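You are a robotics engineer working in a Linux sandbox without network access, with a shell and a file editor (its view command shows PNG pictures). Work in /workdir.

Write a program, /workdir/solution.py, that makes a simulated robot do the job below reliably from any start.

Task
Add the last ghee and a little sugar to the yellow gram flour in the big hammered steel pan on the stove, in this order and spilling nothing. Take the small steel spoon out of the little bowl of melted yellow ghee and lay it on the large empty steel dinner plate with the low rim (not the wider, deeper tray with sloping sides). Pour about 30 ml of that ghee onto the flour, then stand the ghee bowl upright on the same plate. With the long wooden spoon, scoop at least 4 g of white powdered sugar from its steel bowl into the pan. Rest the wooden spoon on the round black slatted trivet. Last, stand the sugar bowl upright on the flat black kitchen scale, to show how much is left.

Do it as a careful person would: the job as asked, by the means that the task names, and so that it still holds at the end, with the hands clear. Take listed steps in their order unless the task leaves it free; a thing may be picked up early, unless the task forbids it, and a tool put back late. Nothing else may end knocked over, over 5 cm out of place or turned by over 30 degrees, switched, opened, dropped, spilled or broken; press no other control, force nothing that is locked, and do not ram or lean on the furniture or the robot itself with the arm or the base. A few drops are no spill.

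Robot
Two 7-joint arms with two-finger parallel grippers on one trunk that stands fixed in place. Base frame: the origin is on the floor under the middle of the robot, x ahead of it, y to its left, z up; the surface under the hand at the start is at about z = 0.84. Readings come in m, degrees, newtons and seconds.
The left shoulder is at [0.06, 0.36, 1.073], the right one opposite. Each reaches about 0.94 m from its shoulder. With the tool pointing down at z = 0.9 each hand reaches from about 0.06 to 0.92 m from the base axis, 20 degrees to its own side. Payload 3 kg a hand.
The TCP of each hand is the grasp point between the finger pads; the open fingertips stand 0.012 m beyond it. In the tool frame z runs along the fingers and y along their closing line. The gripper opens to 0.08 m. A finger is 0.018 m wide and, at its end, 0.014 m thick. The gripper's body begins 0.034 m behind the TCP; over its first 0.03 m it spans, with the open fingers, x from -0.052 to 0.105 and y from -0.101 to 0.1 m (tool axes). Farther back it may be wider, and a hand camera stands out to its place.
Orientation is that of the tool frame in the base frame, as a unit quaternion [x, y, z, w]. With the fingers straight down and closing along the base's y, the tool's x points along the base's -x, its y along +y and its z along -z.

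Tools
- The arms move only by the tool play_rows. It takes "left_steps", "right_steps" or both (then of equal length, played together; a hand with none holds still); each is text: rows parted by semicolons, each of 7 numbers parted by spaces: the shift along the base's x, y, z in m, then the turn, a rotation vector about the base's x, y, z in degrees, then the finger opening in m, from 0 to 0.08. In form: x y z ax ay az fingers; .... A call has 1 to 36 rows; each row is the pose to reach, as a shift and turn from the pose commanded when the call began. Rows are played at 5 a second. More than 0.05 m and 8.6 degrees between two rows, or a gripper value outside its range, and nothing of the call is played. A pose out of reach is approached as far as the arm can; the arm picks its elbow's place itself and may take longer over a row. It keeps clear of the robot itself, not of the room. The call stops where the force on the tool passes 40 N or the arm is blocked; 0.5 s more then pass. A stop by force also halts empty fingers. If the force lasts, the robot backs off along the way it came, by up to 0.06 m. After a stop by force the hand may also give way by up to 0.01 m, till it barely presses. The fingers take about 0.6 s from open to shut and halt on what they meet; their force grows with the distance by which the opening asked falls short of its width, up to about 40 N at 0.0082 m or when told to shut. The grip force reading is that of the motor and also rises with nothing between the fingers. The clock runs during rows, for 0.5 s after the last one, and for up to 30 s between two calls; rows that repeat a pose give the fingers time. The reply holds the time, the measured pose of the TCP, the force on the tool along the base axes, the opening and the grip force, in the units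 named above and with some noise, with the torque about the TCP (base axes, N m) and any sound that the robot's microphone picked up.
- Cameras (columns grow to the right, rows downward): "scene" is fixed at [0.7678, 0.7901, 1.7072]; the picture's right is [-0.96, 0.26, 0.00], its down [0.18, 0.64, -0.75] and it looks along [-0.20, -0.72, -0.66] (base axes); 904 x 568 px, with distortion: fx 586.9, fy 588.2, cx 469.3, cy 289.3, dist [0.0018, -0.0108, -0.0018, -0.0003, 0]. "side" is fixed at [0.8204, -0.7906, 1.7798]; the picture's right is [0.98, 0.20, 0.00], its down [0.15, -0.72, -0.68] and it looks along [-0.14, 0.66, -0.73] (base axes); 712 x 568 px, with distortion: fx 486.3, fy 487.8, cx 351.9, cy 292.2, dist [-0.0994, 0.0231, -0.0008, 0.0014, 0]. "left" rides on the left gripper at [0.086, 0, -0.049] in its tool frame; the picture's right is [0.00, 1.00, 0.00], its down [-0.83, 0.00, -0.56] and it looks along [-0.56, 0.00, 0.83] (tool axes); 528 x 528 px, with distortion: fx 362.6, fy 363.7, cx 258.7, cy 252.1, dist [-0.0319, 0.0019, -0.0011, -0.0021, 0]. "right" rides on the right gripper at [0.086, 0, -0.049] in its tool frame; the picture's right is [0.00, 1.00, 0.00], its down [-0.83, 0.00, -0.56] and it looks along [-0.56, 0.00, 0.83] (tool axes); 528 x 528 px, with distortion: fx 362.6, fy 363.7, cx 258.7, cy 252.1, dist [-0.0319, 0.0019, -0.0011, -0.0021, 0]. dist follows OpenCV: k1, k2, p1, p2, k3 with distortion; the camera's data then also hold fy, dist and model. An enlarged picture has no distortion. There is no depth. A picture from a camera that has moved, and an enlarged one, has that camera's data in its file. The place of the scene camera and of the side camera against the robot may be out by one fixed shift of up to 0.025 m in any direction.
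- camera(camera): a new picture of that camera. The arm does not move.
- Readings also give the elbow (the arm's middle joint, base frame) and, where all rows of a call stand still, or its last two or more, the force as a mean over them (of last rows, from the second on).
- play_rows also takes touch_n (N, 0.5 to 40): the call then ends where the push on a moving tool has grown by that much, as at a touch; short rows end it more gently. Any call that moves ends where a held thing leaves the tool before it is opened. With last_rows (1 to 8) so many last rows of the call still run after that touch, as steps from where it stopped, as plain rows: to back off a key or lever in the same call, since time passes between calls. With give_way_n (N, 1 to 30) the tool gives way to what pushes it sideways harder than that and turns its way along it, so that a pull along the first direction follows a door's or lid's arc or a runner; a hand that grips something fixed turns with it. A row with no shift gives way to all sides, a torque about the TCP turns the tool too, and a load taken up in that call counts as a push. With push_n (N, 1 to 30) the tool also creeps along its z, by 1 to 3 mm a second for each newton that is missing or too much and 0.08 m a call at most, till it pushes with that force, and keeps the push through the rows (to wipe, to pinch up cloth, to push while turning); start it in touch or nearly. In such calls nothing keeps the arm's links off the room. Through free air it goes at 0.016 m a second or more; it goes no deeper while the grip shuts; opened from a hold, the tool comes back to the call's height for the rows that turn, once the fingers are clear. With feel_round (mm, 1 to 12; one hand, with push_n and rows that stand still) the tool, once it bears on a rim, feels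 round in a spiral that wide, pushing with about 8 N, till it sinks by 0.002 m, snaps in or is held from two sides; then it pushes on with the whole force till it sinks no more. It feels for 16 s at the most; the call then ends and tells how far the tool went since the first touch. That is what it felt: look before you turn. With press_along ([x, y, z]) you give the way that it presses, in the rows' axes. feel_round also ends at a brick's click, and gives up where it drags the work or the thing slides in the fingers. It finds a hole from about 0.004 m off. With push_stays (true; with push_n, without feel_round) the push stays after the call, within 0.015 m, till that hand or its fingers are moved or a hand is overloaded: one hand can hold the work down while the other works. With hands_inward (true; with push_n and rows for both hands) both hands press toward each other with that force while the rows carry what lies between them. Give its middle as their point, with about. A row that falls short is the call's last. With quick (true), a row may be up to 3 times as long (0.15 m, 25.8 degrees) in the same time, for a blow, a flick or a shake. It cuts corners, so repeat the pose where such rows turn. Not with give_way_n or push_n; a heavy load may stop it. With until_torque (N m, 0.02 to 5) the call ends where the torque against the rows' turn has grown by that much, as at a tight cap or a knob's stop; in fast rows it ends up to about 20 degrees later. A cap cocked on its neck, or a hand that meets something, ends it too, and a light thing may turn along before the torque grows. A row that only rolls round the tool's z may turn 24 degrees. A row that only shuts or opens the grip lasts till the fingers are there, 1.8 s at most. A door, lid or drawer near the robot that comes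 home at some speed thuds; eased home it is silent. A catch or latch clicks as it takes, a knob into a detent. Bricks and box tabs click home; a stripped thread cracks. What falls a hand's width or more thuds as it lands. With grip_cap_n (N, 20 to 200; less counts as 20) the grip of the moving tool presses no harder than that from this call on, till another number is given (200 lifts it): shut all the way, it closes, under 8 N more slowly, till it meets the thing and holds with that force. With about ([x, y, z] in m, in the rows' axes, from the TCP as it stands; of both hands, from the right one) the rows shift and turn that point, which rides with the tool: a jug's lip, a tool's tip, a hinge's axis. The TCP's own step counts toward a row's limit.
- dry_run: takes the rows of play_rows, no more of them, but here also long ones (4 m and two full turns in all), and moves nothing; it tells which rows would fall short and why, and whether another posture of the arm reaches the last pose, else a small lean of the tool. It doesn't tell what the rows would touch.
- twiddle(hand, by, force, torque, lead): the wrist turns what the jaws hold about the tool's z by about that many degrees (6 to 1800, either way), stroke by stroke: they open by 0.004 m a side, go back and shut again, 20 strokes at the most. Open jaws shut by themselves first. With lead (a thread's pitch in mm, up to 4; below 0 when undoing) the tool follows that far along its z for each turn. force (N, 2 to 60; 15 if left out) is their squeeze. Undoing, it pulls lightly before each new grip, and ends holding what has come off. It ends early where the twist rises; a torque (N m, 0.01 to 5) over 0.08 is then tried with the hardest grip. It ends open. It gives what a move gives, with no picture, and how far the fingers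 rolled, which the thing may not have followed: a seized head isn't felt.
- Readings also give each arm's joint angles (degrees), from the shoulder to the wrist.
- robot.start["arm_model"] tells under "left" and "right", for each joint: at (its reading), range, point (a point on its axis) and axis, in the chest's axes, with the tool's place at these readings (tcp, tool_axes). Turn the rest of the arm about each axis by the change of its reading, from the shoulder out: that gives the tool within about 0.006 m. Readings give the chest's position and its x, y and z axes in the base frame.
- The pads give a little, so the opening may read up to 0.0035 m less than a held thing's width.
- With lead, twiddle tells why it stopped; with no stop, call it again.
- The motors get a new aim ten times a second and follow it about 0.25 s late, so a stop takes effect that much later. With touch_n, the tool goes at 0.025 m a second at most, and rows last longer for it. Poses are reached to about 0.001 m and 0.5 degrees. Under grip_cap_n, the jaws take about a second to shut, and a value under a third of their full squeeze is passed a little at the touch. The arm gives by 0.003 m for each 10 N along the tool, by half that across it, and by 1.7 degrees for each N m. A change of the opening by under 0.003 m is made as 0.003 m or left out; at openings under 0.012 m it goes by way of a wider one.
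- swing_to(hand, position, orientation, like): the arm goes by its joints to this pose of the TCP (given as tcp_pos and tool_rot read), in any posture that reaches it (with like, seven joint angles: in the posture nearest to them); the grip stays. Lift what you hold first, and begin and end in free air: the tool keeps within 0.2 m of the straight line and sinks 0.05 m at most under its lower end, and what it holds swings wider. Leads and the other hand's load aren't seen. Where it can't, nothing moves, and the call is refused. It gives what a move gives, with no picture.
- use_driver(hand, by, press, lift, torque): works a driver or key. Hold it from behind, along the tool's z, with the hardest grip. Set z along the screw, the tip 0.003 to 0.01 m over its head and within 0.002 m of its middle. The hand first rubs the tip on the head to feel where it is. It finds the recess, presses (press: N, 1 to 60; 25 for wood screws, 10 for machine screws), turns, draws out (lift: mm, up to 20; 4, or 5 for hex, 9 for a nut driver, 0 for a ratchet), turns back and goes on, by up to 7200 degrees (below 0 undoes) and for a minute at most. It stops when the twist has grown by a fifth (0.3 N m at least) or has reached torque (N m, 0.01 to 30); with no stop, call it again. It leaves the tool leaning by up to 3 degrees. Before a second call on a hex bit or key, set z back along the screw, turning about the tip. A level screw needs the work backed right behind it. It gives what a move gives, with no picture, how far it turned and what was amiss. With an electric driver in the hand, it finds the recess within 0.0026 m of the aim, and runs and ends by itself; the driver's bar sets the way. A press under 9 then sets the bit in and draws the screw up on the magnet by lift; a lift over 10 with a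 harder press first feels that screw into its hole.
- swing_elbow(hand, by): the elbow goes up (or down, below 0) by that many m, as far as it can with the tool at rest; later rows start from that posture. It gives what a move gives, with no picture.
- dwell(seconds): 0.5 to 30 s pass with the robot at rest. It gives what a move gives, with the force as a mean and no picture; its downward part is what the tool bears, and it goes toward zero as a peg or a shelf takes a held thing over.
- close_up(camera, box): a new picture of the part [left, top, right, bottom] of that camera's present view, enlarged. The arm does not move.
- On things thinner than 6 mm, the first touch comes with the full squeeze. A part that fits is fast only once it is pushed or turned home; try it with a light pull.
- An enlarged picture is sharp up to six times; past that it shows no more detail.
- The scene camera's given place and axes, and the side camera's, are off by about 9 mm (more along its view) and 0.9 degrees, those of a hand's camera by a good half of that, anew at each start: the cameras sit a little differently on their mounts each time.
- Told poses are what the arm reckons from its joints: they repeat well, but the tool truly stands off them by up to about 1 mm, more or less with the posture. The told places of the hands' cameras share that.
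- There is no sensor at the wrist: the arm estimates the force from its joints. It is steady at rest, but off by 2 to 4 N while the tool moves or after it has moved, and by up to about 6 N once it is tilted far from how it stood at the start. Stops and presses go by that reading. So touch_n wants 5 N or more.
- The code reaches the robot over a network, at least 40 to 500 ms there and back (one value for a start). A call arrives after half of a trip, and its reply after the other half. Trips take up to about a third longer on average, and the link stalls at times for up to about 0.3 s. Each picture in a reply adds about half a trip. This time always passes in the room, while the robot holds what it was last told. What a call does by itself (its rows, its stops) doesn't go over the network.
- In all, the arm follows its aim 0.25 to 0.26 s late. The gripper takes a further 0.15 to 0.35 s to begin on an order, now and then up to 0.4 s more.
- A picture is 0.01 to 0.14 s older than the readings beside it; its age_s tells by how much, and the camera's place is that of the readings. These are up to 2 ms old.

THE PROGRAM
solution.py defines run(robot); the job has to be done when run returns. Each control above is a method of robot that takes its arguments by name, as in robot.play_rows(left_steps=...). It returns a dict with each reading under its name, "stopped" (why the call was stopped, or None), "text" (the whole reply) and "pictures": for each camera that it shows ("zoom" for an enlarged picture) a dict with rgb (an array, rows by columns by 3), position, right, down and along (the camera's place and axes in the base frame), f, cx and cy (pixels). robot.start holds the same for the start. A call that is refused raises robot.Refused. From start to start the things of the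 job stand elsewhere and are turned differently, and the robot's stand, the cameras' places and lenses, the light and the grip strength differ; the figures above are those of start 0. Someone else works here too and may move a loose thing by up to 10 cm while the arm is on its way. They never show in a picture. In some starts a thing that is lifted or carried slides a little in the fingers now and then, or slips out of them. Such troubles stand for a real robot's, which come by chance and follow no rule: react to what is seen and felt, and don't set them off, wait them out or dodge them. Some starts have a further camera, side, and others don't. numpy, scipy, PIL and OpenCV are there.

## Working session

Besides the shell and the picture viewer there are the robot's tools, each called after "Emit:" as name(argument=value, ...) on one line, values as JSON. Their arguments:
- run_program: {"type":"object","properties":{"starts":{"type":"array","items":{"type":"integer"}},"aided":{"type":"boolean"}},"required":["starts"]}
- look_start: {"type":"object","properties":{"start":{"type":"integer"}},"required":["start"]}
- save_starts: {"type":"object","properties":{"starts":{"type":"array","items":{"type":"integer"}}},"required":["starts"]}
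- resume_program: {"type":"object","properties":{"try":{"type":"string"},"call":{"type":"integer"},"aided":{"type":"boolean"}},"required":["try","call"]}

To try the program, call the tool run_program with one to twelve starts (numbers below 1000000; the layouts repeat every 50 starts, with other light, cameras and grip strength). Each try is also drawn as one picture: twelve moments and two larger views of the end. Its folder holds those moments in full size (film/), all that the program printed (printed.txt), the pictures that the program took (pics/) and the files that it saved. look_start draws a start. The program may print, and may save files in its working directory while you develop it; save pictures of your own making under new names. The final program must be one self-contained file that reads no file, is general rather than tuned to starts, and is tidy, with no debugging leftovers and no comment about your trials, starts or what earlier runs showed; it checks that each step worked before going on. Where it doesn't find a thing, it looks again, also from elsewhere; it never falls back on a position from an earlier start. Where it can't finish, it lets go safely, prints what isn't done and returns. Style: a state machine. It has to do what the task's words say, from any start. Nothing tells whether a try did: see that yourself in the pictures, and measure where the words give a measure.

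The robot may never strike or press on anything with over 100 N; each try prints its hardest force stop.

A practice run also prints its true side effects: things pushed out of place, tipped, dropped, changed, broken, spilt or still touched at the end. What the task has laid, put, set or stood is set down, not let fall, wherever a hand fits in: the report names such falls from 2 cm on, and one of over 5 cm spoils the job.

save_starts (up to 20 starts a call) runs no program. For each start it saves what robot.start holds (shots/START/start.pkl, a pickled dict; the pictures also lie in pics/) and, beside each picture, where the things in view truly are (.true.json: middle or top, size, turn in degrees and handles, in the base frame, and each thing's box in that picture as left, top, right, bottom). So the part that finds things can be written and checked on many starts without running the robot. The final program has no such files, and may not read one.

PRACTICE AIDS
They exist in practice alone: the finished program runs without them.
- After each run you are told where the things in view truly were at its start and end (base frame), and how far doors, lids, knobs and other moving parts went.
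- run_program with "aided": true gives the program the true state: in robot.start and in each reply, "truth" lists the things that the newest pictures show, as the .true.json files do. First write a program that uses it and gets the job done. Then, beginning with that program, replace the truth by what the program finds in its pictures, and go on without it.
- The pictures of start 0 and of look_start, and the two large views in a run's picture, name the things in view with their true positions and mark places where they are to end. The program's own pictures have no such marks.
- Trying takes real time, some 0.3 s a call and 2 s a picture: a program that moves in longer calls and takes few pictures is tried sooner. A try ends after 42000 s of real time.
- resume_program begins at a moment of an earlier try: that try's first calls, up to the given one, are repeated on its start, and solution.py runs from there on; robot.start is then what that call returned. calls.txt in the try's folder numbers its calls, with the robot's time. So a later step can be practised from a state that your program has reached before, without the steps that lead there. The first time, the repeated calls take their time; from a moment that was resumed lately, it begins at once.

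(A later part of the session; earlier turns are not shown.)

```bash
cd /workdir; cat p3.py
```

```text
# -------------------------------------------------------------------------------------- motion

class Setback(Exception):
    """A step didn't work out; it may be tried again."""


class Room:
    """What stands on the counter, as columns of points to keep away from."""

    def __init__(self, places, clutter, without):
        tops = [pose(SHAPES[name].outline.points[::3]) for name, pose in places.items()
                if name not in without]
        if "pan" in places:
            tops.append(STOVE + at_height(places["pan"].p, 0))
        tops = np.vstack([SHOULDERS, clutter, *tops])
        columns = np.vstack([tops - drop * Z for drop in np.arange(0, 0.45, 0.008)])
        self.tree = cKDTree(columns[columns[:, 2] >= COUNTER])

    def clearance(self, points):
        return min(self.tree.query(points, distance_upper_bound=0.04)[0].min(), 0.04)


def crowding(clearance):
    """A cost that reaches 1 at a clearance of a centimetre."""
    return (max(0.0, 0.03 - clearance) / 0.02) ** 4


def camera_pose(target, distance, yaw, lean):
    """The tool pose whose camera looks at target, heading along yaw, this far from straight down."""
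    axes = attitude(yaw, CAMERA_TILT - lean) @ DOWN
    return Pose(target - distance * attitude(yaw, -lean) @ -Z - axes @ CAMERA_AT, axes)


class Arm:
    """One arm: the pose it was last sent to (aim), its camera, and the thing it holds (load)."""

    BRISK, STEADY, GENTLE = (0.045, 7.5), (0.022, 5.0), (0.012, 3.0)  # m and degrees a row

    def __init__(self, robot, name):
        self.robot, self.name, self.side = robot, name, 1 if name == "left" else -1
        self.shoulder = robot.start["chest position"] + vec(0.06, 0.36 * self.side, 0)
        self.reply = robot.start
        self.aim, self.opening = self.pose, 0.08
        self.mount = np.zeros(6)
        self.load = None
        self.grip = self.hold = None  # the load's pose in the tool frame: when taken, and now

    @property
    def pose(self):
        return Pose(self.reply[f"{self.name}_tcp_pos"],
                    Rotation.from_quat(self.reply[f"{self.name}_tool_rot"]).as_matrix())

    @property
    def gap(self):
        return self.reply[f"{self.name}_finger_gap"]

    def tool_for(self, load_pose):
        return load_pose @ self.hold.inverse()

    def hand(self, tool, opening=None):
        """The convex parts of the hand at this pose."""
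        opening = round(self.gap if opening is None else opening, 3)
        return [tool(part) for part in hand_parts(opening)]

    def load_body(self, tool):
        return [(tool @ self.hold)(SHAPES[self.load].body)] if self.load else []

    def solid(self, tool, opening=None):
        return np.vstack(self.hand(tool, opening) + self.load_body(tool))

    def roll(self, tool):
        """The yaw of the tool when the wrist is in the middle of its range, and the turn from it."""
        *_, z, w = Rotation.from_matrix(tool.R @ DOWN).as_quat()
        middle = bearing(tool.p - self.shoulder) - 45 * self.side
        return middle, wrap(2 * np.degrees(np.arctan2(z, w)) - middle)

    def strain(self, tool):
        """A cost that passes 1 where the arm is stretched, folded or twisted near its limit."""
        along = tool.R[:, 2]
        flange = tool.p - 0.21 * along - self.shoulder
        reach = norm(flange - 0.088 * unit(flange - (flange @ along) * along))
        excess = vec((reach - 0.66) / 0.04, (0.34 - reach) / 0.08, (abs(self.roll(tool)[1]) - 105) / 40)
        return (np.maximum(excess, 0) ** 4).sum()

    def between(self, start, end, shares):
        """Poses on the way from start to end, turning the way that the wrist allows."""
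        twist = sum(self.roll(end)) - sum(self.roll(start))
        untwisted = Pose(end.p, turn(Z, -twist) @ end.R)
        poses = [start.toward(untwisted, share) for share in shares]
        return [Pose(pose.p, turn(Z, twist * share) @ pose.R) for pose, share in zip(poses, shares)]

    def rows_needed(self, start, end, pace):
        poses = self.between(start, end, np.linspace(0, 1, 5))
        angle = sum(norm(a.turn_to(b)) for a, b in zip(poses, poses[1:]))
        return max(norm(end.p - start.p) / pace[0], angle / pace[1])

    def play(self, poses, **options):
        """Plays up to 36 tool poses, five a second, and tells whether the last one was reached."""
        rows = "; ".join(" ".join(f"{value:.5f}" for value in
                                  (*(pose.p - self.aim.p), *self.aim.turn_to(pose), self.opening))
                         for pose in poses)
        self.reply = self.robot.play_rows(**{f"{self.name}_steps": rows}, **options)
        reached = (not self.reply["stopped"] and norm(self.pose.p - poses[-1].p) < 0.003
                   and norm(self.pose.turn_to(poses[-1])) < 1.5)
        self.aim = poses[-1] if reached else self.pose
        self.check_load()
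        return reached

    def check_load(self):
        if self.load and self.gap < 0.0012:
            lost, self.load = self.load, None
            raise Setback(f"the {lost} slipped out of the fingers")

    def follow(self, poses):
        """Goes along these poses, and makes up once for an end that is a little off."""
        for part in np.array_split(poses, -(-len(poses) // 36)):
            if self.play(part):
                continue
            near = self.rows_needed(self.aim, part[-1], self.STEADY) < 1
            if self.reply["stopped"] or not near or not self.play([part[-1]] * 2):
                raise Setback(f"the {self.name} arm was held up: {self.reply['stopped']}")

    def move(self, goal, pace=None):
        """Goes straight to goal, starting and stopping softly."""
        pace = pace or (self.STEADY if self.load else self.BRISK)
        rows = np.pi / 2 * self.rows_needed(self.aim, goal, pace)
        if rows > 0.03:
            legs = int(rows / 35) + 1
            shares = (1 - np.cos(np.linspace(0, np.pi, int(rows / legs) + 2)[1:])) / 2
            for end in self.between(self.aim, goal, np.arange(1, legs + 1) / legs):
                self.follow(self.between(self.aim, end, shares))

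    def sweep(self, stations, pace):
        """Goes through these poses without stopping."""
        poses = []
        for start, end in zip([self.aim, *stations], stations):
            rows = int(self.rows_needed(start, end, pace)) + 1
            poses += self.between(start, end, np.arange(1, rows + 1) / rows)
        self.follow(poses)

    def creep(self, goal, step):
        """Creeps toward goal, by step a row, until something is touched."""
        rows = int(self.rows_needed(self.aim, goal, (step, 2))) + 1
        poses = self.between(self.aim, goal, np.arange(1, rows + 1) / rows)
        for first in range(0, rows, 36):
            self.play(poses[first:first + 36], touch_n=6)
            if self.reply["stopped"]:
                break

    def feel(self, goal, beyond=0.0, step=0.0012):
        """Feels its way to goal, or this far beyond, and returns how far short of goal it ended.

        The force reading is rough, so a touch that comes early is tried a second time.
        """
        way = unit(goal.p - self.aim.p)
        self.creep(goal.shifted(beyond * way), step)
        if (goal.p - self.aim.p) @ way > 0.005:
            self.move(self.aim.shifted(-0.004 * way))
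            self.creep(goal.shifted(beyond * way), 0.0012)
        return (goal.p - self.aim.p) @ way

    def set_fingers(self, opening):
        self.opening = opening
        self.play([self.aim] * 3)

    def raise_elbow(self):
        self.reply = self.robot.swing_elbow(hand=self.name, by=0.3)

    def wait(self, seconds):
        self.reply = self.robot.dwell(seconds=seconds)
        self.check_load()

    def take_load(self, name, pose):
        """Notes what the fingers have closed on; closing may have drawn a bowl aside."""
        self.load, self.hold = name, self.aim.inverse() @ pose
        if name in HELD:
            _, self.hold = fit_in_hand(self.picture(), HELD[name], self.aim, self.hold,
                                       (0.004, 0.002, 0.0015), (0, 0, 0), (5, 3))
            DEBUG.append(("ref", name, _, (self.hold.p - (self.aim.inverse() @ pose).p) * 1000))
        self.grip = self.hold

    def let_go(self, opening):
        self.load = None
        self.set_fingers(opening)
        self.move(self.aim @ Pose(-0.04 * Z), self.STEADY)

    def picture(self):
        return View(self.robot.camera(camera=self.name)["pictures"][self.name], self.mount)

    def look(self, hide_load=True):
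        """A picture without what the fingers cover. Takes note if a held bowl has slid."""
        view = self.picture()
        if self.load in HELD and (self.aim @ self.hold).tilt < 15:
            fit, seen = fit_in_hand(view, HELD[self.load], self.aim, self.hold,
                                    (0.001, 0.0005, 0.015), (2, 5, 0), (5, 3))
            slid = norm(seen.p - self.hold.p) > 0.005 or norm(self.hold.turn_to(seen)) > 3.5
            DEBUG.append(("hold", self.load, fit, (seen.p - self.hold.p) * 1000, self.hold.turn_to(seen)))
            if slid and fit > 0.5:
                self.hold = seen
        return view.hide(self.hand(self.aim)[:4] + (self.load_body(self.aim) if hide_load else []))
```

```bash
cd /workdir; cat p4.py
```

```text
# ------------------------------------------------------------------------------------- the job

GHEE_WANTED = 30.0  # ml
SUGAR_WANTED = 1.0  # square cm of flour covered with sugar
SUPPORT = {"small spoon": "plate", "ghee bowl": "plate", "wooden spoon": "trivet",
           "sugar bowl": "scale"}
FLOOR = {"plate": COUNTER + 0.003, "trivet": COUNTER + 0.018, "scale": COUNTER + 0.018}
OPENING = {"small spoon": 0.032, "ghee bowl": 0.03, "wooden spoon": 0.038, "sugar bowl": 0.03}
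WIDTH = {"small spoon": 0.012, "ghee bowl": 0.003, "wooden spoon": 0.021, "sugar bowl": 0.003}
SAG = {"small spoon": 0.02, "ghee bowl": 0.02, "wooden spoon": 0.07, "sugar bowl": 0.02}

# First views of the left hand (mirrored for the right): x and y looked at, distance, yaw, lean.
OVERVIEW = [(0.47, 0.29, 0.55, 0, 3), (0.5, 0.17, 0.48, -65, 12), (0.55, 0.31, 0.48, 35, 15)]
# The wooden spoon's tip on its way through the sugar: past the bowl's middle, height, pitch.
SCOOP = [(-0.02, 0.99, 40), (-0.016, 0.885, 40), (0.004, 0.857, 40), (0.034, 0.853, 35),
         (0.047, 0.857, 27), (0.051, 0.869, 21), (0.049, 0.897, 8), (0.044, 0.925, 0)]


def grips(name, thing):
    """Ways to take a thing: its pose, the tool's pose in its frame, and a cost."""
    if "bowl" in name:
        y, z, slope = (0.0495, -0.012, -13) if name == "ghee bowl" else (-0.0675, -0.011, 5)
        on_rim = Pose((0, y, z), attitude(180, 0, -slope) @ DOWN)
        return [(Pose(thing.p, attitude(yaw)), on_rim, 0.0) for yaw in range(0, 360, 10)]
    x, z, lean = (-0.048, 0.003, 0) if name == "small spoon" else (-0.133, 0.0, 20)
    return [(thing, Pose((x + dx, 0, z), turn(Y, less - lean) @ DOWN), abs(dx) * 30 + less / 30)
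            for dx in (0, -0.004, 0.006) for less in (0, 5, 10) if less <= lean]


def lying(name, point, floor, yaw):
    """The pose of a thing that lies flat on a floor of this height."""
    height, pitch = SHAPES[name].rests[0]
    return Pose(at_height(point, floor + height), attitude(yaw, pitch))


def middle_of(support, pose):
    return pose(0.02 * X) if support == "scale" else pose.p


def rests_on(name, thing, support):
    """Whether a thing at this pose is on its support at that one."""
    allowed = {"plate": 0.07, "trivet": 0.07, "scale": 0.025}[SUPPORT[name]]
    flat = lying(name, middle_of(SUPPORT[name], support), FLOOR[SUPPORT[name]], 0)
    return norm(thing.p - flat.p) < allowed and abs(thing.p[2] - flat.p[2]) < 0.01


class Job:
    """The state machine. Each state does a piece of the job, checks it and names the next state."""

    def __init__(self, robot):
        self.robot = robot
        self.left, self.right = Arm(robot, "left"), Arm(robot, "right")
        self.places = {}  # where each thing was last seen
        self.clutter = np.zeros((0, 3))  # points on other things that lie about
        self.views = []  # the latest pictures
        self.ghee_at_first = self.ghee_now = None
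        self.sugar_seen = 0.0
        self.steps = {self.lay_small_spoon: "lay the small spoon on the plate",
                      self.pour_ghee: "pour the ghee onto the flour",
                      self.stand_ghee_bowl: "stand the ghee bowl on the plate",
                      self.scoop_sugar: "scoop sugar into the pan",
                      self.rest_wooden_spoon: "rest the wooden spoon on the trivet",
                      self.weigh_sugar_bowl: "stand the sugar bowl on the scale"}
        self.done = set()

    def run(self):
        state, visits = self.survey, Counter()
        while state and visits[state] < 6:
            visits[state] += 1
            try:
                state = state()
            except (Setback, self.robot.Refused) as trouble:
                print(f"{state.__name__}: {trouble}")
                self.back_off()
        self.finish()

    def after(self, step):
        self.done.add(step)
        return next((state for state in self.steps if state not in self.done), self.inspect)

    # ---- moving about

    def cost(self, arm, room, tool, opening=None):
        return arm.strain(tool) + crowding(room.clearance(arm.solid(tool, opening)))

    def room(self, *without):
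        return Room(self.places, self.clutter, (self.left.load, self.right.load, *without))

    def travel(self, arm, goal, pace=None):
        """Up, across at the lowest height that is clear even if the load sags, and down to goal."""
        if norm((goal.p - arm.aim.p)[:2]) < 0.02 and norm(arm.aim.turn_to(goal)) < 12:
            return arm.move(goal, pace)
        room, sag = self.room(), SAG.get(arm.load, 0.0) * Z
        for height in np.arange(COUNTER + 0.16, COUNTER + 0.4, 0.03):
            start, end = (pose.raised_to(max(pose.p[2], height)) for pose in (arm.aim, goal))
            way = arm.between(start, end, np.linspace(0, 1, 16)[1:-1])
            if all(room.clearance(arm.solid(pose) - sag) > 0.02 for pose in way):
                break
        for pose in (start, end, goal):
            arm.move(pose, pace)

    def park(self, arm):
        aside = Pose(arm.shoulder + (0.36, 0.22 * arm.side, 0.12), DOWN)
        if arm.load:
            level = lying(arm.load, aside.p, 0, (arm.aim @ arm.hold).yaw)
            aside = Pose(aside.p, arm.tool_for(level).R)
        if norm(arm.aim.p - aside.p) > 0.01:
            self.travel(arm, aside)
            arm.raise_elbow()

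    def other(self, arm):
        return self.right if arm is self.left else self.left

    def make_way_for(self, arm):
        self.park(self.other(arm))

    def back_off(self):
        """After a setback: hands that are low go up, and empty ones open a little first."""
        for arm in (self.left, self.right):
            try:
                if not arm.load and arm.opening < 0.03:
                    arm.set_fingers(0.03)
                if arm.solid(arm.aim)[:, 2].min() < COUNTER + 0.09:
                    arm.move(arm.aim.shifted(0.08 * Z), arm.STEADY)
            except (Setback, self.robot.Refused) as trouble:
                print(f"backing off: {trouble}")

    # ---- looking

    def look_at(self, arm, target, distance, lean, yaws):
        """A picture of target with an empty hand, from the first of the yaws that suits the arm."""
        room, arm.opening = self.room(), 0.08
        tools = [camera_pose(target, distance, yaw, lean) for yaw in yaws]
        costs = [self.cost(arm, room, tool, 0.08) + 0.02 * rank for rank, tool in enumerate(tools)]
        self.travel(arm, tools[np.argmin(costs)])
        if arm.gap < 0.07:
            arm.set_fingers(0.08)
        return arm.look()

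    def look_past_load(self, arm, target, distance, yaw):
        """A picture of target in the part of the view that the load, kept level, leaves free."""
        aside = -0.33 * np.sign(arm.hold.p[1]) if "bowl" in arm.load else 0
        seen_at = CAMERA_AT + distance * turn(Y, -CAMERA_TILT) @ unit(vec(0.25, aside, 1))
        room, tools = self.room(), {}
        for swing in range(-90, 91, 15):
            axes = arm.tool_for(lying(arm.load, target, 0, yaw + swing)).R
            tool = Pose(target - axes @ seen_at, axes)
            tools[tool] = self.cost(arm, room, tool) + abs(swing) / 200
        self.travel(arm, min(tools, key=tools.get))
        return arm.look()

    def floors(self, name):
        return [COUNTER, FLOOR[SUPPORT[name]]] if name in SUPPORT else [COUNTER]

    def locate(self, arm, name):
        """Finds a thing in two pictures: where it was last seen, or else from farther off."""
        near = 0.36 if name in ("wooden spoon", "plate", "trivet", "scale") else 0.27
        for distance, half, swing in [(near, 0.12, 0), (0.42, 0.25, 60), (0.5, 0.45, -60)] * 2:
            self.make_way_for(arm)
            thing = self.places[name]
            target = at_height(thing.p, COUNTER + 0.03)
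            outward = bearing(target - arm.shoulder)
            across = wrap(2 * (thing.yaw + 90 - outward)) / 2 if "spoon" in name else -30 * arm.side
            yaws = outward + across + swing + vec(0, 20, -20, 40, -40, 180, 60, -60, 90, -90)
            self.views = [self.look_at(arm, target, distance, lean, yaws) for lean in (6, 32)]
            found = find(name, self.views, target, half, self.floors(name))
            self.places[name] = found or (self.hunt(name) if half > 0.4 else thing)
            if found and norm(found.p - thing.p) < 0.06:
                return found
        raise Setback(f"the {name} is not to be seen from near")

    def locate_pan(self, arm):
        self.make_way_for(arm)
        target = vec(0.88, 0.13, COUNTER + 0.18)
        view = self.look_at(arm, target, 0.45, 48, [bearing(target - arm.shoulder)])
        self.places["pan"] = find("pan", [view], target, 0.4) or self.hunt("pan")

    def locate_support(self, arm, yaw):
        """Finds what the load is to be set down on, looking past the load."""
        support = SUPPORT[arm.load]
        for distance, half, swing in ((0.36, 0.13, 0), (0.45, 0.3, 50), (0.45, 0.3, -50)):
            view = self.look_past_load(arm, self.places[support].p, distance, yaw + swing)
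            found = find(support, [view], self.places[support].p, half)
            if found:
                break
        self.places[support] = found or self.locate(self.other(arm), support)

    def hunt(self, name):
        """Looks for a thing all over the counter, with whichever hand is empty."""
        for y, x in product((0.3, 0, -0.3), (0.45, 0.7)):
            arm = min(self.left, self.right, key=lambda arm: (bool(arm.load), -y * arm.side))
            self.make_way_for(arm)
            target = vec(x, y, COUNTER)
            yaws = bearing(target - arm.shoulder) + vec(0, 30, -30)
            views = [self.look_at(arm, target, 0.46, lean, yaws) for lean in (20, 40)]
            found = find(name, views, target, 0.35, self.floors(name))
            if found:
                return found
        raise Setback(f"the {name} is not to be seen")

    def watch_spoon(self):
        """Notes how far the wooden spoon has swung in the right hand, as seen by the left one."""
        arm = self.right
        view = self.left.look().hide(arm.hand(arm.aim))
        fit, seen = fit_in_hand(view, SHAPES[arm.load].outline, arm.aim, arm.hold,
                                (0.002, 0.002, 0.002), (0, 20, 0), (3, 1.5))
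        DEBUG.append(("spoon", fit, norm(arm.grip.turn_to(seen))))
        if fit < 0.4:
            raise Setback("the wooden spoon is not seen in the hand")
        arm.hold = Pose((0, 0, 0), seen.R @ arm.hold.R.T) @ arm.hold
        return view

    # ---- taking and setting down

    def take(self, arm, name):
        """Takes the thing, unless the hand has it already."""
        if arm.load != name:
            self.grasp(arm, name, self.locate(arm, name))

    def grasp(self, arm, name, seen):
        room, opening = self.room(name), OPENING[name]
        thing, grip, _ = min(grips(name, seen), key=lambda way: way[2] + self.cost(
            arm, room, way[0] @ way[1], opening))
        tool = self.above_floor(arm, thing @ grip, opening)
        arm.opening = opening
        self.travel(arm, tool @ Pose(-0.05 * Z))
        if not still_there(arm.look(), name, seen):
            raise Setback(f"the {name} is no longer where it was seen")
        if arm.feel(tool, step=0.003) > 0.005:
            raise Setback(f"the fingers met something on their way to the {name}")
        arm.set_fingers(0.0)
        if not 0.45 * WIDTH[name] < arm.gap < WIDTH[name] + 0.006:
            raise Setback(f"the fingers missed the {name}")
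        self.places[name] = thing
        arm.take_load(name, thing)
        arm.move(arm.aim.shifted(0.03 * Z), arm.GENTLE)
        arm.wait(2 if name == "small spoon" else 0.5)  # lets the ghee drip off
        if "bowl" in name:
            self.make_sure_of_bowl(arm)

    def make_sure_of_bowl(self, arm):
        """A picture of the held bowl. One that has slid far is put back, to be taken anew."""
        name, view = arm.load, arm.look(hide_load=False)
        if norm(arm.hold.p - arm.grip.p) > 0.01:
            self.set_down(arm, self.places[name])
            raise Setback(f"the {name} slid in the fingers")
        return view

    def above_floor(self, arm, tool, opening):
        """The tool pose, raised if need be till the hand just clears what lies under it."""
        lowest = np.vstack(arm.hand(tool, opening))[:, 2].min()
        return tool.shifted(max(0.0, self.floor_under(tool.p) + 0.001 - lowest) * Z)

    def floor_under(self, point):
        for support, radius in (("plate", 0.11), ("trivet", 0.1), ("scale", 0.1)):
            if norm((point - self.places[support].p)[:2]) < radius:
                return FLOOR[support]
        return COUNTER

    def best_spot(self, arm, spots, room):
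        """Of the pairs of a pose for the load and its cost, the one that suits the arm best."""
        opening = WIDTH[arm.load] + 0.014
        spots = sorted((cost + arm.strain(arm.tool_for(spot)), rank, spot)
                       for rank, (spot, cost) in enumerate(spots))
        least, best = np.inf, None
        for cost, _, spot in spots:
            if cost < least:
                cost += crowding(room.clearance(arm.solid(arm.tool_for(spot), opening)))
                least, best = (cost, spot) if cost < least else (least, best)
        return best

    def place(self, arm, spots):
        """Carries the load to its support, looks at that again, sets the load down and checks it."""
        name, support = arm.load, SUPPORT[arm.load]

        def choose():
            return self.best_spot(arm, spots(), self.room(None if support == "plate" else support))

        self.make_way_for(arm)
        for _ in range(2):
            self.locate_support(arm, choose().yaw)
            self.make_way_for(arm)
            spot = choose()
            self.hover(arm, spot)
            if still_there(arm.look(), support, self.places[support]):
                break
        self.set_down(arm, spot)
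        if not self.is_in_place(arm, name):
            raise Setback(f"the {name} is not on the {support}")

    def hover(self, arm, spot):
        self.travel(arm, arm.tool_for(spot).shifted((0.05 + SAG[arm.load]) * Z))

    def set_down(self, arm, spot):
        """Lowers the load until it is borne, lets go and draws back.

        The wooden spoon swings in the fingers rather than push back, so it goes by height alone.
        """
        name, tool = arm.load, self.above_floor(arm, arm.tool_for(spot), None)
        self.hover(arm, spot)
        arm.move(tool.shifted(0.03 * Z), arm.GENTLE)
        short = arm.feel(tool, beyond=0.001 if name == "wooden spoon" else 0.03)
        DEBUG.append(("down", name, short))
        if short > 0.02:
            raise Setback(f"the {name} touched something too early")
        if short < -0.025:
            raise Setback(f"nothing bears the {name}")
        self.places[name] = spot
        arm.let_go(WIDTH[name] + (0.022 if "bowl" in name else 0.012))

    def put_on_counter(self, arm):
        self.make_way_for(arm)
        self.set_down(arm, self.best_spot(arm, self.counter_spots(arm.load), self.room()))

    def is_in_place(self, arm, name):
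        thing, support = self.locate(arm, name), SUPPORT[name]
        self.places[support] = (find(support, self.views, self.places[support].p, 0.12)
                                or self.locate(arm, support))
        return rests_on(name, thing, self.places[support])

    def counter_spots(self, name):
        """Places on the bare counter between the plate and the stove."""
        plate, pan = self.places["plate"].p, self.places["pan"].p
        for x, y, yaw in product(np.arange(plate[0] + 0.12, pan[0] - 0.24, 0.02),
                                 np.arange(plate[1], pan[1] + 0.04, 0.02), range(0, 360, 30)):
            if self.floor_under(vec(x, y, 0)) == COUNTER:
                yield lying(name, (x, y), COUNTER, yaw), 0.3 * norm(vec(x, y, 0) - at_height(plate, 0))

    def ghee_bowl_spot(self):
        """On the plate, away from the wooden spoon's handle and toward the robot."""
        plate = at_height(self.places["plate"].p, 0)
        handle = at_height(self.places["wooden spoon"](-0.168 * X), 0)
        return plate + 0.042 * unit(unit(plate - handle) - 0.9 * X)

    def plate_spots(self, name):
        plate, kept = self.places["plate"].p, self.ghee_bowl_spot()
        for radius, angle, yaw in product((0.02, 0.035, 0.045, 0.055), range(0, 360, 15),
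                                          range(0, 360, 15)):
            spot = lying(name, plate + radius * heading(angle), FLOOR["plate"], yaw)
            body = spot(SHAPES[name].body)
            if name == "ghee bowl":
                yield spot, 8 * norm(at_height(spot.p, 0) - kept)
            elif norm((body - plate)[:, :2]).max() < 0.097:
                yield spot, crowding(norm((body - kept)[:, :2]).min() - 0.05)

    def trivet_spots(self):
        """With the spoon's weight over the trivet, across its slats, the hand toward the robot."""
        trivet = self.places["trivet"]
        for yaw, back, aside in product(range(0, 360, 5), (0.02, 0.035, 0.05), (0, -0.015, 0.015, -0.03, 0.03)):
            point = trivet.p + turn(Z, yaw) @ vec(-back, aside, 0)
            along_slats = max(0.0, abs(heading(yaw) @ trivet.R[:, 0]) - 0.9)
            cost = 12 * norm(vec(back - 0.02, aside)) + 6 * along_slats + 0.5 * (1 - heading(yaw)[0])
            yield lying("wooden spoon", point, FLOOR["trivet"], yaw), cost

    def scale_spots(self):
        middle = middle_of("scale", self.places["scale"])
        return [(lying("sugar bowl", middle, FLOOR["scale"], yaw), 0) for yaw in range(0, 360, 10)]

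    # ---- the states

    def survey(self):
        """Calibrates both hand cameras over the counter and finds the things of the job."""
        views = []
        for arm in (self.left, self.right):
            own = [arm.look()] if arm.aim.p[2] > COUNTER + 0.4 else []
            self.make_way_for(arm)
            for x, y, distance, yaw, lean in OVERVIEW:
                target = vec(x, y * arm.side, COUNTER)
                own.append(self.look_at(arm, target, distance, lean, [yaw * arm.side]))
            arm.mount = calibrate(own)
            views += own
            if arm is self.left:
                self.locate_pan(arm)
        for name in ("plate", "ghee bowl", "sugar bowl", "trivet", "scale", "wooden spoon"):
            self.places[name] = find(name, views, (0.5, 0), 0.65) or self.hunt(name)
        bowl = self.places["ghee bowl"]
        self.places["small spoon"] = find("small spoon", own, bowl.p, 0.06) or bowl
        plate, pan = self.places["plate"].p, self.places["pan"].p
        bright = bright_spots(own, self.places["trivet"].p, 0.36)
        x, y, _ = bright.T
        beside_trivet = (x > plate[0]) & (x < pan[0] - 0.2) & (y < plate[1] - 0.2)
        self.clutter = bright[beside_trivet] + 0.13 * Z  # of unknown height, so taken to be tall
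        return self.lay_small_spoon

    def lay_small_spoon(self):
        self.take(self.right, "small spoon")
        self.place(self.right, lambda: self.plate_spots("small spoon"))
        return self.after(self.lay_small_spoon)

    def pour_ghee(self):
        arm = self.left
        if not arm.load:
            bowl = self.locate(arm, "ghee bowl")
            self.ghee_now = ghee_volume(self.views, bowl)
            self.ghee_at_first = self.ghee_at_first or self.ghee_now
            self.grasp(arm, "ghee bowl", bowl)
        keep = self.ghee_at_first - GHEE_WANTED
        self.make_way_for(arm)
        self.travel(arm, self.pouring(0))
        view = self.make_sure_of_bowl(arm)
        DEBUG.append(("gauge0", ghee_volume([view], arm.aim @ arm.hold)))
        brim = np.interp(self.ghee_now, KEPT_VOLUME, KEPT_AT_TILT) - 6
        tilt = np.interp(keep, KEPT_VOLUME, KEPT_AT_TILT)
        self.tilt_ghee(0, brim, arm.STEADY)
        if not still_there(arm.look(), "pan", self.places["pan"]):
            self.tilt_ghee(brim, 0, arm.STEADY)
            self.locate_pan(self.right)
            return self.pour_ghee
        self.tilt_ghee(brim, tilt, (0.01, 1.5))
        arm.wait(3)
        self.tilt_ghee(tilt, brim, arm.STEADY)
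        arm.wait(3)  # lets the lip drip off over the pan
        self.tilt_ghee(brim, 0, arm.STEADY)
        arm.wait(1.5)
        self.ghee_now = ghee_volume([arm.look(hide_load=False)], arm.aim @ arm.hold)
        DEBUG.append(("gauge1", self.ghee_at_first, self.ghee_now, tilt))
        return self.after(self.pour_ghee)

    def tilt_ghee(self, start, end, pace):
        self.left.sweep([self.pouring(tilt) for tilt in np.linspace(start, end, 6)[1:]], pace)

    def pouring(self, tilt):
        """The tool pose that holds the ghee bowl's lip over the flour, or short of it when upright."""
        pan = self.places["pan"].p
        outward = bearing(pan - self.left.shoulder)
        lip = pan - np.interp(tilt, (0, 35), (0.215, 0.055)) * heading(outward)
        lip[2] += np.interp(tilt, (0, 45), (0.084, 0.039))
        return self.left.tool_for(Pose(lip, attitude(outward + 47, -tilt)) @ Pose(0.053 * X))

    def stand_ghee_bowl(self):
        self.take(self.left, "ghee bowl")
        self.place(self.left, lambda: self.plate_spots("ghee bowl"))
        self.ghee_now = ghee_volume(self.views, self.places["ghee bowl"])
        print(f"poured about {self.ghee_at_first - self.ghee_now:.0f} ml of ghee")
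        return self.after(self.stand_ghee_bowl)

    def scooping(self, yaw):
        bowl = self.places["sugar bowl"].p
        return [self.right.tool_for(Pose(at_height(bowl + past * heading(yaw), z), attitude(yaw, pitch))
                                    @ Pose(-WOODEN_TIP)) for past, z, pitch in SCOOP]

    def scoop_sugar(self):
        arm = self.right
        self.take(arm, "wooden spoon")
        bowl, room = self.places["sugar bowl"], self.room("sugar bowl")
        outward = bearing(bowl.p - arm.shoulder)
        costs = {outward + swing: abs(swing) / 200
                 + max(self.cost(arm, room, tool) for tool in self.scooping(outward + swing))
                 for swing in range(-40, 41, 5)}
        yaw = min(costs, key=costs.get)
        DEBUG.append(("scoop", yaw, costs[yaw]))
        if costs[yaw] > 1.5:
            return self.fetch_sugar_bowl
        self.look_at(self.left, at_height(bowl.p - 0.06 * heading(yaw), COUNTER + 0.13), 0.36, 48,
                     yaw - vec(105, 115, 95, 125, 85, 135))
        self.travel(arm, self.scooping(yaw)[0])
        seen = find("sugar bowl", [self.watch_spoon().hide(arm.load_body(arm.aim))], bowl.p, 0.03)
        DEBUG.append(("bowl", seen and (seen.p - bowl.p) * 1000))
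        if not seen or norm(seen.p - bowl.p) > 0.008:
            self.locate(self.left, "sugar bowl")
            return self.scoop_sugar
        self.places["sugar bowl"] = bowl.toward(seen, 0.5)
        stations = self.scooping(yaw)
        arm.sweep(stations[:2], arm.GENTLE)
        arm.sweep(stations[2:], (0.006, 2.5))
        arm.wait(1)
        cover = sugar_cover(self.watch_spoon(), arm.aim @ arm.hold)
        DEBUG.append(("cover", cover))
        return self.tip_sugar if cover > 0.05 else self.scoop_sugar

    def fetch_sugar_bowl(self):
        """Brings the sugar bowl to where the wooden spoon can reach into it."""
        self.take(self.left, "sugar bowl")
        self.put_on_counter(self.left)
        self.locate(self.left, "sugar bowl")
        return self.scoop_sugar

    def tip_sugar(self):
        arm, pan = self.right, self.places["pan"]
        if not arm.load:
            return self.scoop_sugar
        yaw = bearing(pan.p - arm.shoulder)
        before = self.look_at(self.left, pan.p - 0.06 * heading(yaw), 0.42, 55,
                              yaw - vec(80, 70, 90, 60))
        pan = self.places["pan"] = find("pan", [before], pan.p, 0.15) or self.hunt("pan")

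        def over_pan(roll, pitch=0):
            head = pan.p - 0.045 * heading(yaw) + 0.048 * Z
            return arm.tool_for(Pose(head, attitude(yaw, pitch, roll)) @ Pose(-WOODEN_HEAD))

        self.travel(arm, over_pan(0, -5).shifted(0.06 * Z), arm.GENTLE)
        self.watch_spoon()
        arm.move(over_pan(0), arm.GENTLE)
        arm.sweep([over_pan(roll) for roll in range(-10, -91, -10)], (0.02, 4))
        arm.wait(1)
        arm.sweep([over_pan(roll) for roll in range(-80, 1, 10)], (0.03, 6))
        arm.move(arm.aim.shifted(0.06 * Z))
        after = self.watch_spoon().hide(arm.load_body(arm.aim))
        self.sugar_seen += sugar_area(after, pan) - sugar_area(before, pan)
        print(f"sugar covers {self.sugar_seen:.0f} square cm of the flour")
        return self.scoop_sugar if self.sugar_seen < SUGAR_WANTED else self.after(self.scoop_sugar)

    def rest_wooden_spoon(self):
        arm = self.right
        self.take(arm, "wooden spoon")
        # Making up for all of a droop would bring the hand camera down on the counter.
        arm.hold = arm.grip.toward(arm.hold, 0.5)
        self.place(arm, self.trivet_spots)
        return self.after(self.rest_wooden_spoon)

    def weigh_sugar_bowl(self):
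        self.take(self.left, "sugar bowl")
        self.place(self.left, self.scale_spots)
        return self.after(self.weigh_sugar_bowl)

    def inspect(self):
        """Looks whether what was set down earlier is still in place."""
        for step, name in ((self.lay_small_spoon, "small spoon"),
                           (self.stand_ghee_bowl, "ghee bowl"),
                           (self.rest_wooden_spoon, "wooden spoon")):
            if not self.is_in_place(self.right, name):
                self.done.remove(step)
                return step
        return None

    def finish(self):
        """Sets down what is still held, takes the hands away and says what isn't done."""
        for arm, _ in product((self.left, self.right), range(2)):
            try:
                if arm.load:
                    self.put_on_counter(arm)
                self.park(arm)
            except (Setback, self.robot.Refused) as trouble:
                print(f"finishing: {trouble}")
                self.back_off()
        undone = [text for step, text in self.steps.items() if step not in self.done]
        print("Not done: " + "; ".join(undone) if undone else "All done.")


def run(robot):
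    Job(robot).run()
```

```bash
cd /workdir; cat pdev.py pweigh.py lg.py v.py slip.py wg.py t26.py; ls
```

```text
# ---- dev wrapper
import pickle, traceback
class Spy:
    def __init__(s, r): s._r=r; s.log=[]; s.start=r.start; s.Refused=r.Refused; s.n=0; s.job=None; s.last=r.start
    def __getattr__(s, k):
        f=getattr(s._r,k)
        def g(**kw):
            r=f(**kw); s.n+=1
            st=[fr.name for fr in traceback.extract_stack() if hasattr(Job,fr.name) and fr.name!='run']
            while DEBUG: s.log.append(dict(n=s.n-1,debug=DEBUG.pop(0)))
            e=dict(n=s.n,call=k,stack=st,reply={a:b for a,b in r.items() if a!='text' or r['stopped'] or 'sound' in b or 'heard' in b},
                   arms={a.name:dict(aim=(a.aim.p,a.aim.R),load=a.load,hold=a.hold and (a.hold.p,a.hold.R),mount=a.mount,gap=a.gap) for a in (s.job.left,s.job.right)},
                   places={n:(p.p,p.R) for n,p in s.job.places.items()},kw={a:(b if 'steps' not in a else b.count(';')+1) for a,b in kw.items()})
            s.log.append(e)
            if 'truth' in s.start and k in('play_rows','dwell') and any(a.load for a in (s.job.left,s.job.right)):
                e['truth']=s._r.camera(camera='scene')['truth']; s.n+=1
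            return r
        return g
def run(robot):
    spy=Spy(robot); spy.job=job=Job(spy)
    try: job.run()
    finally:
        while DEBUG: spy.log.append(dict(n=spy.n,debug=DEBUG.pop(0)))
        pickle.dump(spy.log,open('log.pkl','wb'))


# ---- dev: weighing experiment
class Job(Job):
    def floors(self, name):
        return [COUNTER, FLOOR['plate'], FLOOR['scale']] if name=='ghee bowl' else super().floors(name)
    def gauge(self, tag):
        b=self.places['ghee bowl']; DEBUG.append((tag, ghee_volume(self.views,b)))
    def read(self, tag):
        sc=self.places['scale']; d=sc((-0.087,0,0))
        v=self.look_at(self.left, d, 0.27, 30, sc.yaw+vec(0,20,-20,40,-40,60,-60))
        g=plan_grid((0,0),.04,0,.0004)[60:140][::-1,::-1]+(-.087,0,0)
        cv2.imwrite(f'disp_{tag}.png', v.sample(sc(g),v.rgb)[0][...,::-1])
    def weigh(self, name, tag):
        arm=self.left
        for k in range(4):
            try:
                if tag not in self.weighed:
                    if not arm.load:
                        home=self.locate(arm,name)
                        if name=='ghee bowl': self.gauge(tag+'_before')
                        self.grasp(arm,name,home); self.home=self.places[name]
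                    m=middle_of('scale',self.places['scale'])
                    self.set_down(arm,self.best_spot(arm,[(lying(name,m,FLOOR['scale'],y),0) for y in range(0,360,10)],self.room('scale')))
                    self.read(tag); self.weighed.add(tag)
                if not arm.load:
                    seen=self.locate(arm,name)
                    if name=='ghee bowl': self.gauge(tag+'_scale')
                    self.grasp(arm,name,seen)
                self.set_down(arm,self.home); self.locate(arm,name); return
            except Setback as t: print('weigh',t); self.back_off()
    weighed=None
    def after(self, step):
        if self.weighed is None: self.weighed=set()
        if step==self.lay_small_spoon: self.weigh('ghee bowl','g0')
        if step==self.stand_ghee_bowl: self.weigh('ghee bowl','g1'); self.weigh('sugar bowl','s0')
        if step==self.weigh_sugar_bowl: self.read('s1')
        return super().after(step)
from dev import *
def load(d):
    if not d.startswith('runs'): d=f'runs/{d}' if '_' in d else sorted(glob.glob(f'runs/{d}*'))[-1]
    return pickle.load(open(d+'/log.pkl','rb'))
def rnd(x):
    if isinstance(x,(float,np.floating)): return round(float(x),3)
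    if isinstance(x,np.ndarray): return np.round(x,4).tolist()
    if isinstance(x,(tuple,list)): return [rnd(y) for y in x]
    return x
def show(d,a=0,b=9999,only=None):
    for e in load(d):
        if not a<=e['n']<=b: continue
        if 'debug' in e: print('   D',e['n'],rnd(e['debug'])); continue
        if only=='d' and not e['reply'].get('stopped') and 'text' not in e['reply']: continue
        r=e['reply']; h='left' if 'left_steps' in e['kw'] or e['kw'].get('camera')=='left' else 'right'
        s=f"{e['n']} {e['call']} {'/'.join(e['stack'][-3:])} {list(e['kw'].items())}"
        if f'{h}_tcp_pos' in r: s+=f" t={r['clock']} p={rnd(np.array(r[h+'_tcp_pos']))} F={rnd(np.array(r[h+'_contact_force']))} gap={r[h+'_finger_gap']} j={np.round(r[h+'_joint angles']).astype(int).tolist()}"
        if r.get('stopped'): s+=' STOP '+r['stopped'][:90]
        if 'text' in r and ('sound' in r['text'] or 'heard' in r['text']): s+=' TXT '+' '.join(l for l in r['text'].split('\n') if 'sound' in l or 'heard' in l)
        print(s)
if __name__=='__main__':
    show(sys.argv[1],*map(int,sys.argv[2:4]),*sys.argv[4:5])
def P(t): return Pose(*t)
def shot(log,n,names=(),s=1,hide=False):
    """picture of call n with the outlines believed just after it"""
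    es=[e for e in log if 'call' in e]; k=[i for i,e in enumerate(es) if e['n']==n][0]; e=es[k]; nx=es[min(k+1,len(es)-1)]
    h=e['kw']['camera']; v=View(e['reply']['pictures'].get(h) or e['reply']['pictures']['zoom'],nx['arms'][h]['mount'])
    pts=[P(nx['places'][m])(SHAPES[m].outline.points[::2]) for m in nx['places'] if m in names]
    for a in nx['arms'].values():
        if a['load'] in names or (a['load'] and 'load' in names): pts.append((P(e['arms']['left' if a is nx['arms']['left'] else 'right']['aim'])@P(a['hold']))(SHAPES[a['load']].outline.points[::2]))
    im=draw(v,pts,s=s); cv2.putText(im,f"{n} {'/'.join(e['stack'][:2])}",(4,14),0,.5,(0,255,255),1)
    return im
def cams(log): return [e['n'] for e in log if e.get('call') in('camera','close_up')]
# v.py RUN cols w names n n n ...
from lg import *
log=load(sys.argv[1]); ns=[int(x) for x in sys.argv[5:]] or cams(log)
montage([shot(log,n,sys.argv[4].replace('_',' ').split(',')) for n in ns],'tmp/m.jpg',int(sys.argv[2]),int(sys.argv[3]))
from lg import *
CEN={'small spoon':(0,0,-.0045),'wooden spoon':(0,0,-.0035),'ghee bowl':(0,0,-.024),'sugar bowl':(0,0,-.031)}
def track(d,every=False):
    log=load(d); prev={}
    for e in log:
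        if 'truth' not in e: continue
        for h,a in e['arms'].items():
            if not a['load']: prev.pop(h,None); continue
            t=[t for t in e['truth'] if t['name']==TN[a['load']]]
            if not t: continue
            t=t[0]; r=e['reply']; T=Pose(r[h+'_tcp_pos'],Rotation.from_quat(r[h+'_tool_rot']).as_matrix())
            c=T.inverse()(t['centre'])*1000; B=T@P(a['hold']); err=(B(CEN[a['load']])-t['centre'])*1000
            if every or h not in prev or prev[h][0]!=a['load'] or norm(c-prev[h][1])>2.5 or norm(err-prev[h][2])>3:
                print(f" {e['n']} t={r['clock']:.0f} {'/'.join(e['stack'][:1]+e['stack'][-1:])} {a['load'][:6]} z={T.p[2]:.3f} intool={c.round().astype(int)} tilt {t['tilt']} bel {B.tilt:.0f} err={err.round().astype(int)} gap={r[h+'_finger_gap']} {r['stopped'][:70] if r['stopped'] and 'asked' not in r['stopped'] else ''}")
                prev[h]=(a['load'],c,err)
if __name__=='__main__':
    for d in sorted(glob.glob(f'runs/{sys.argv[1]}*')): print(d); track(d)
from lg import *
import os
ims=[]
for d in sorted(glob.glob(f'runs/{sys.argv[1]}*')):
    if not os.path.exists(d+'/disp_g0.png'): continue
    D=[e['debug'] for e in load(d) if 'debug' in e]
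    print(d[5:],' '.join(f"{x[0]}={np.round(x[1:],2 if x[0]=='cover' else 1).tolist()}" for x in D if x[0][:2] in('g0','g1','ga','co')), [l.strip()[13:16] for l in open(d+'/printed.txt') if 'covers' in l])
    for t in ('g0','g1','s0','s1'):
        im=cv2.imread(f'{d}/disp_{t}.png') if os.path.exists(f'{d}/disp_{t}.png') else np.zeros((80,201,3),np.uint8)
        cv2.putText(im,f'{d[14:]} {t}',(0,10),0,.35,(0,255,255),1); ims.append(im)
montage(ims,'tmp/m.jpg',4,220)
from lg import *
AFTER={24:108,33:104,7:104,17:96,32:100,40:97,14:95,5:100}
def samples():
    """(start,grams,kind,views,bowl)"""
    out=[]
    for s in AFTER:
        log=load(f'015_start{s}'); es=[e for e in log if 'call' in e]; poured=False
        for e in log:
            if 'debug' not in e: continue
            tag=e['debug'][0]; prev=[x for x in es if x['n']<=e['n'] and x['call']=='camera']; nxt=[x for x in es if x['n']>e['n']]
            if tag in('g0_before','g0_scale','g1_before','g1_scale'):
                vs=[mkview(x['reply'],'left',x['arms']['left']['mount']) for x in prev[-2:]]
                out.append((s,126 if tag[1]=='0' else AFTER[s],'two',vs,P(nxt[0]['places']['ghee bowl'])))
            if tag in('gauge0','gauge1'):
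                x=prev[-1]; a=x['arms']['left']; v=View(x['reply']['pictures']['left'],a['mount']).hide(finger_boxes(P(a['aim']),a['gap']))
                out.append((s,126 if tag[-1]=='0' else AFTER[s],'hand',[v],P(a['aim'])@P(nxt[0]['arms']['left']['hold'])))
    return out
def profile(views,bowl):
    depths=np.arange(.024,.046,.0002)
    depth,angle=np.meshgrid(depths,np.radians(np.arange(0,360,2))); radius=np.interp(depth,GHEE_DEPTH,GHEE_RADIUS)
    wall=np.stack([radius*np.cos(angle),radius*np.sin(angle),-depth],-1); A=[]
    for view in views:
        sight=bowl.inverse()(view.pose.p)-wall
        ok=norm((wall+sight*(depth/sight[...,2])[...,None])[...,:2])<.049
        rgb,free=view.sample(bowl(wall),view.rgb+8,view.free); rgb[~(ok&(free>.99))]=np.nan; A.append(rgb)
    return depths,np.concatenate(A)
if __name__=='__main__':
    S=samples(); pickle.dump(len(S),open('tmp/x.pkl','wb'))
    import warnings; warnings.simplefilter('ignore')
    W,H=440,300; ims={}
    cols={24:(0,0,255),33:(0,128,255),7:(0,200,200),32:(255,0,255),17:(255,0,0),40:(0,160,0),14:(255,160,0),5:(90,90,90)}
    for s,g,kind,vs,b in S:
        d,A=profile(vs,b)
        for what,f in (('b/g',np.nanmedian(A[...,2]/A[...,1],0)/1.2),('g',np.nanmedian(A[...,1],0)/255)):
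            im=ims.setdefault((kind,g==126,what),np.full((H,W,3),255,np.uint8))
            for k in range(24,47,2): x=int((k-24)*20); cv2.line(im,(x,0),(x,H),(225,225,225)); cv2.putText(im,str(k),(x,H-3),0,.35,(0,0,0))
            cv2.putText(im,f'{kind} {g==126} {what}',(4,14),0,.5,(0,0,0))
            ok=np.isfinite(f); cv2.polylines(im,[np.column_stack([(d-.024)*2e4,H-f*H])[ok].astype(np.int32)],False,cols[s],1,cv2.LINE_AA)
    montage([ims[k] for k in sorted(ims)],'tmp/m.jpg',4,440)
base.py
body.py
build.sh
dev.py
last.sh
lg.py
mont.py
p1.py
p2.py
p3.py
p4.py
pdev.py
pics
pweigh.py
runs
shots
sim.py
slip.py
solution.py
start0
t1.py
t10.py
t11.py
t12.py
t13.py
t14.py
t15.py
t16.py
t17.py
t18.py
t19.py
t2.py
t20.py
t21.py
t22.py
t23.py
t24.py
t25.py
t26.py
t3.py
t4.py
t5.py
t6.py
t7.py
t8.py
t9.py
tab.py
tmp
v.py
vis0.py
wg.py
```

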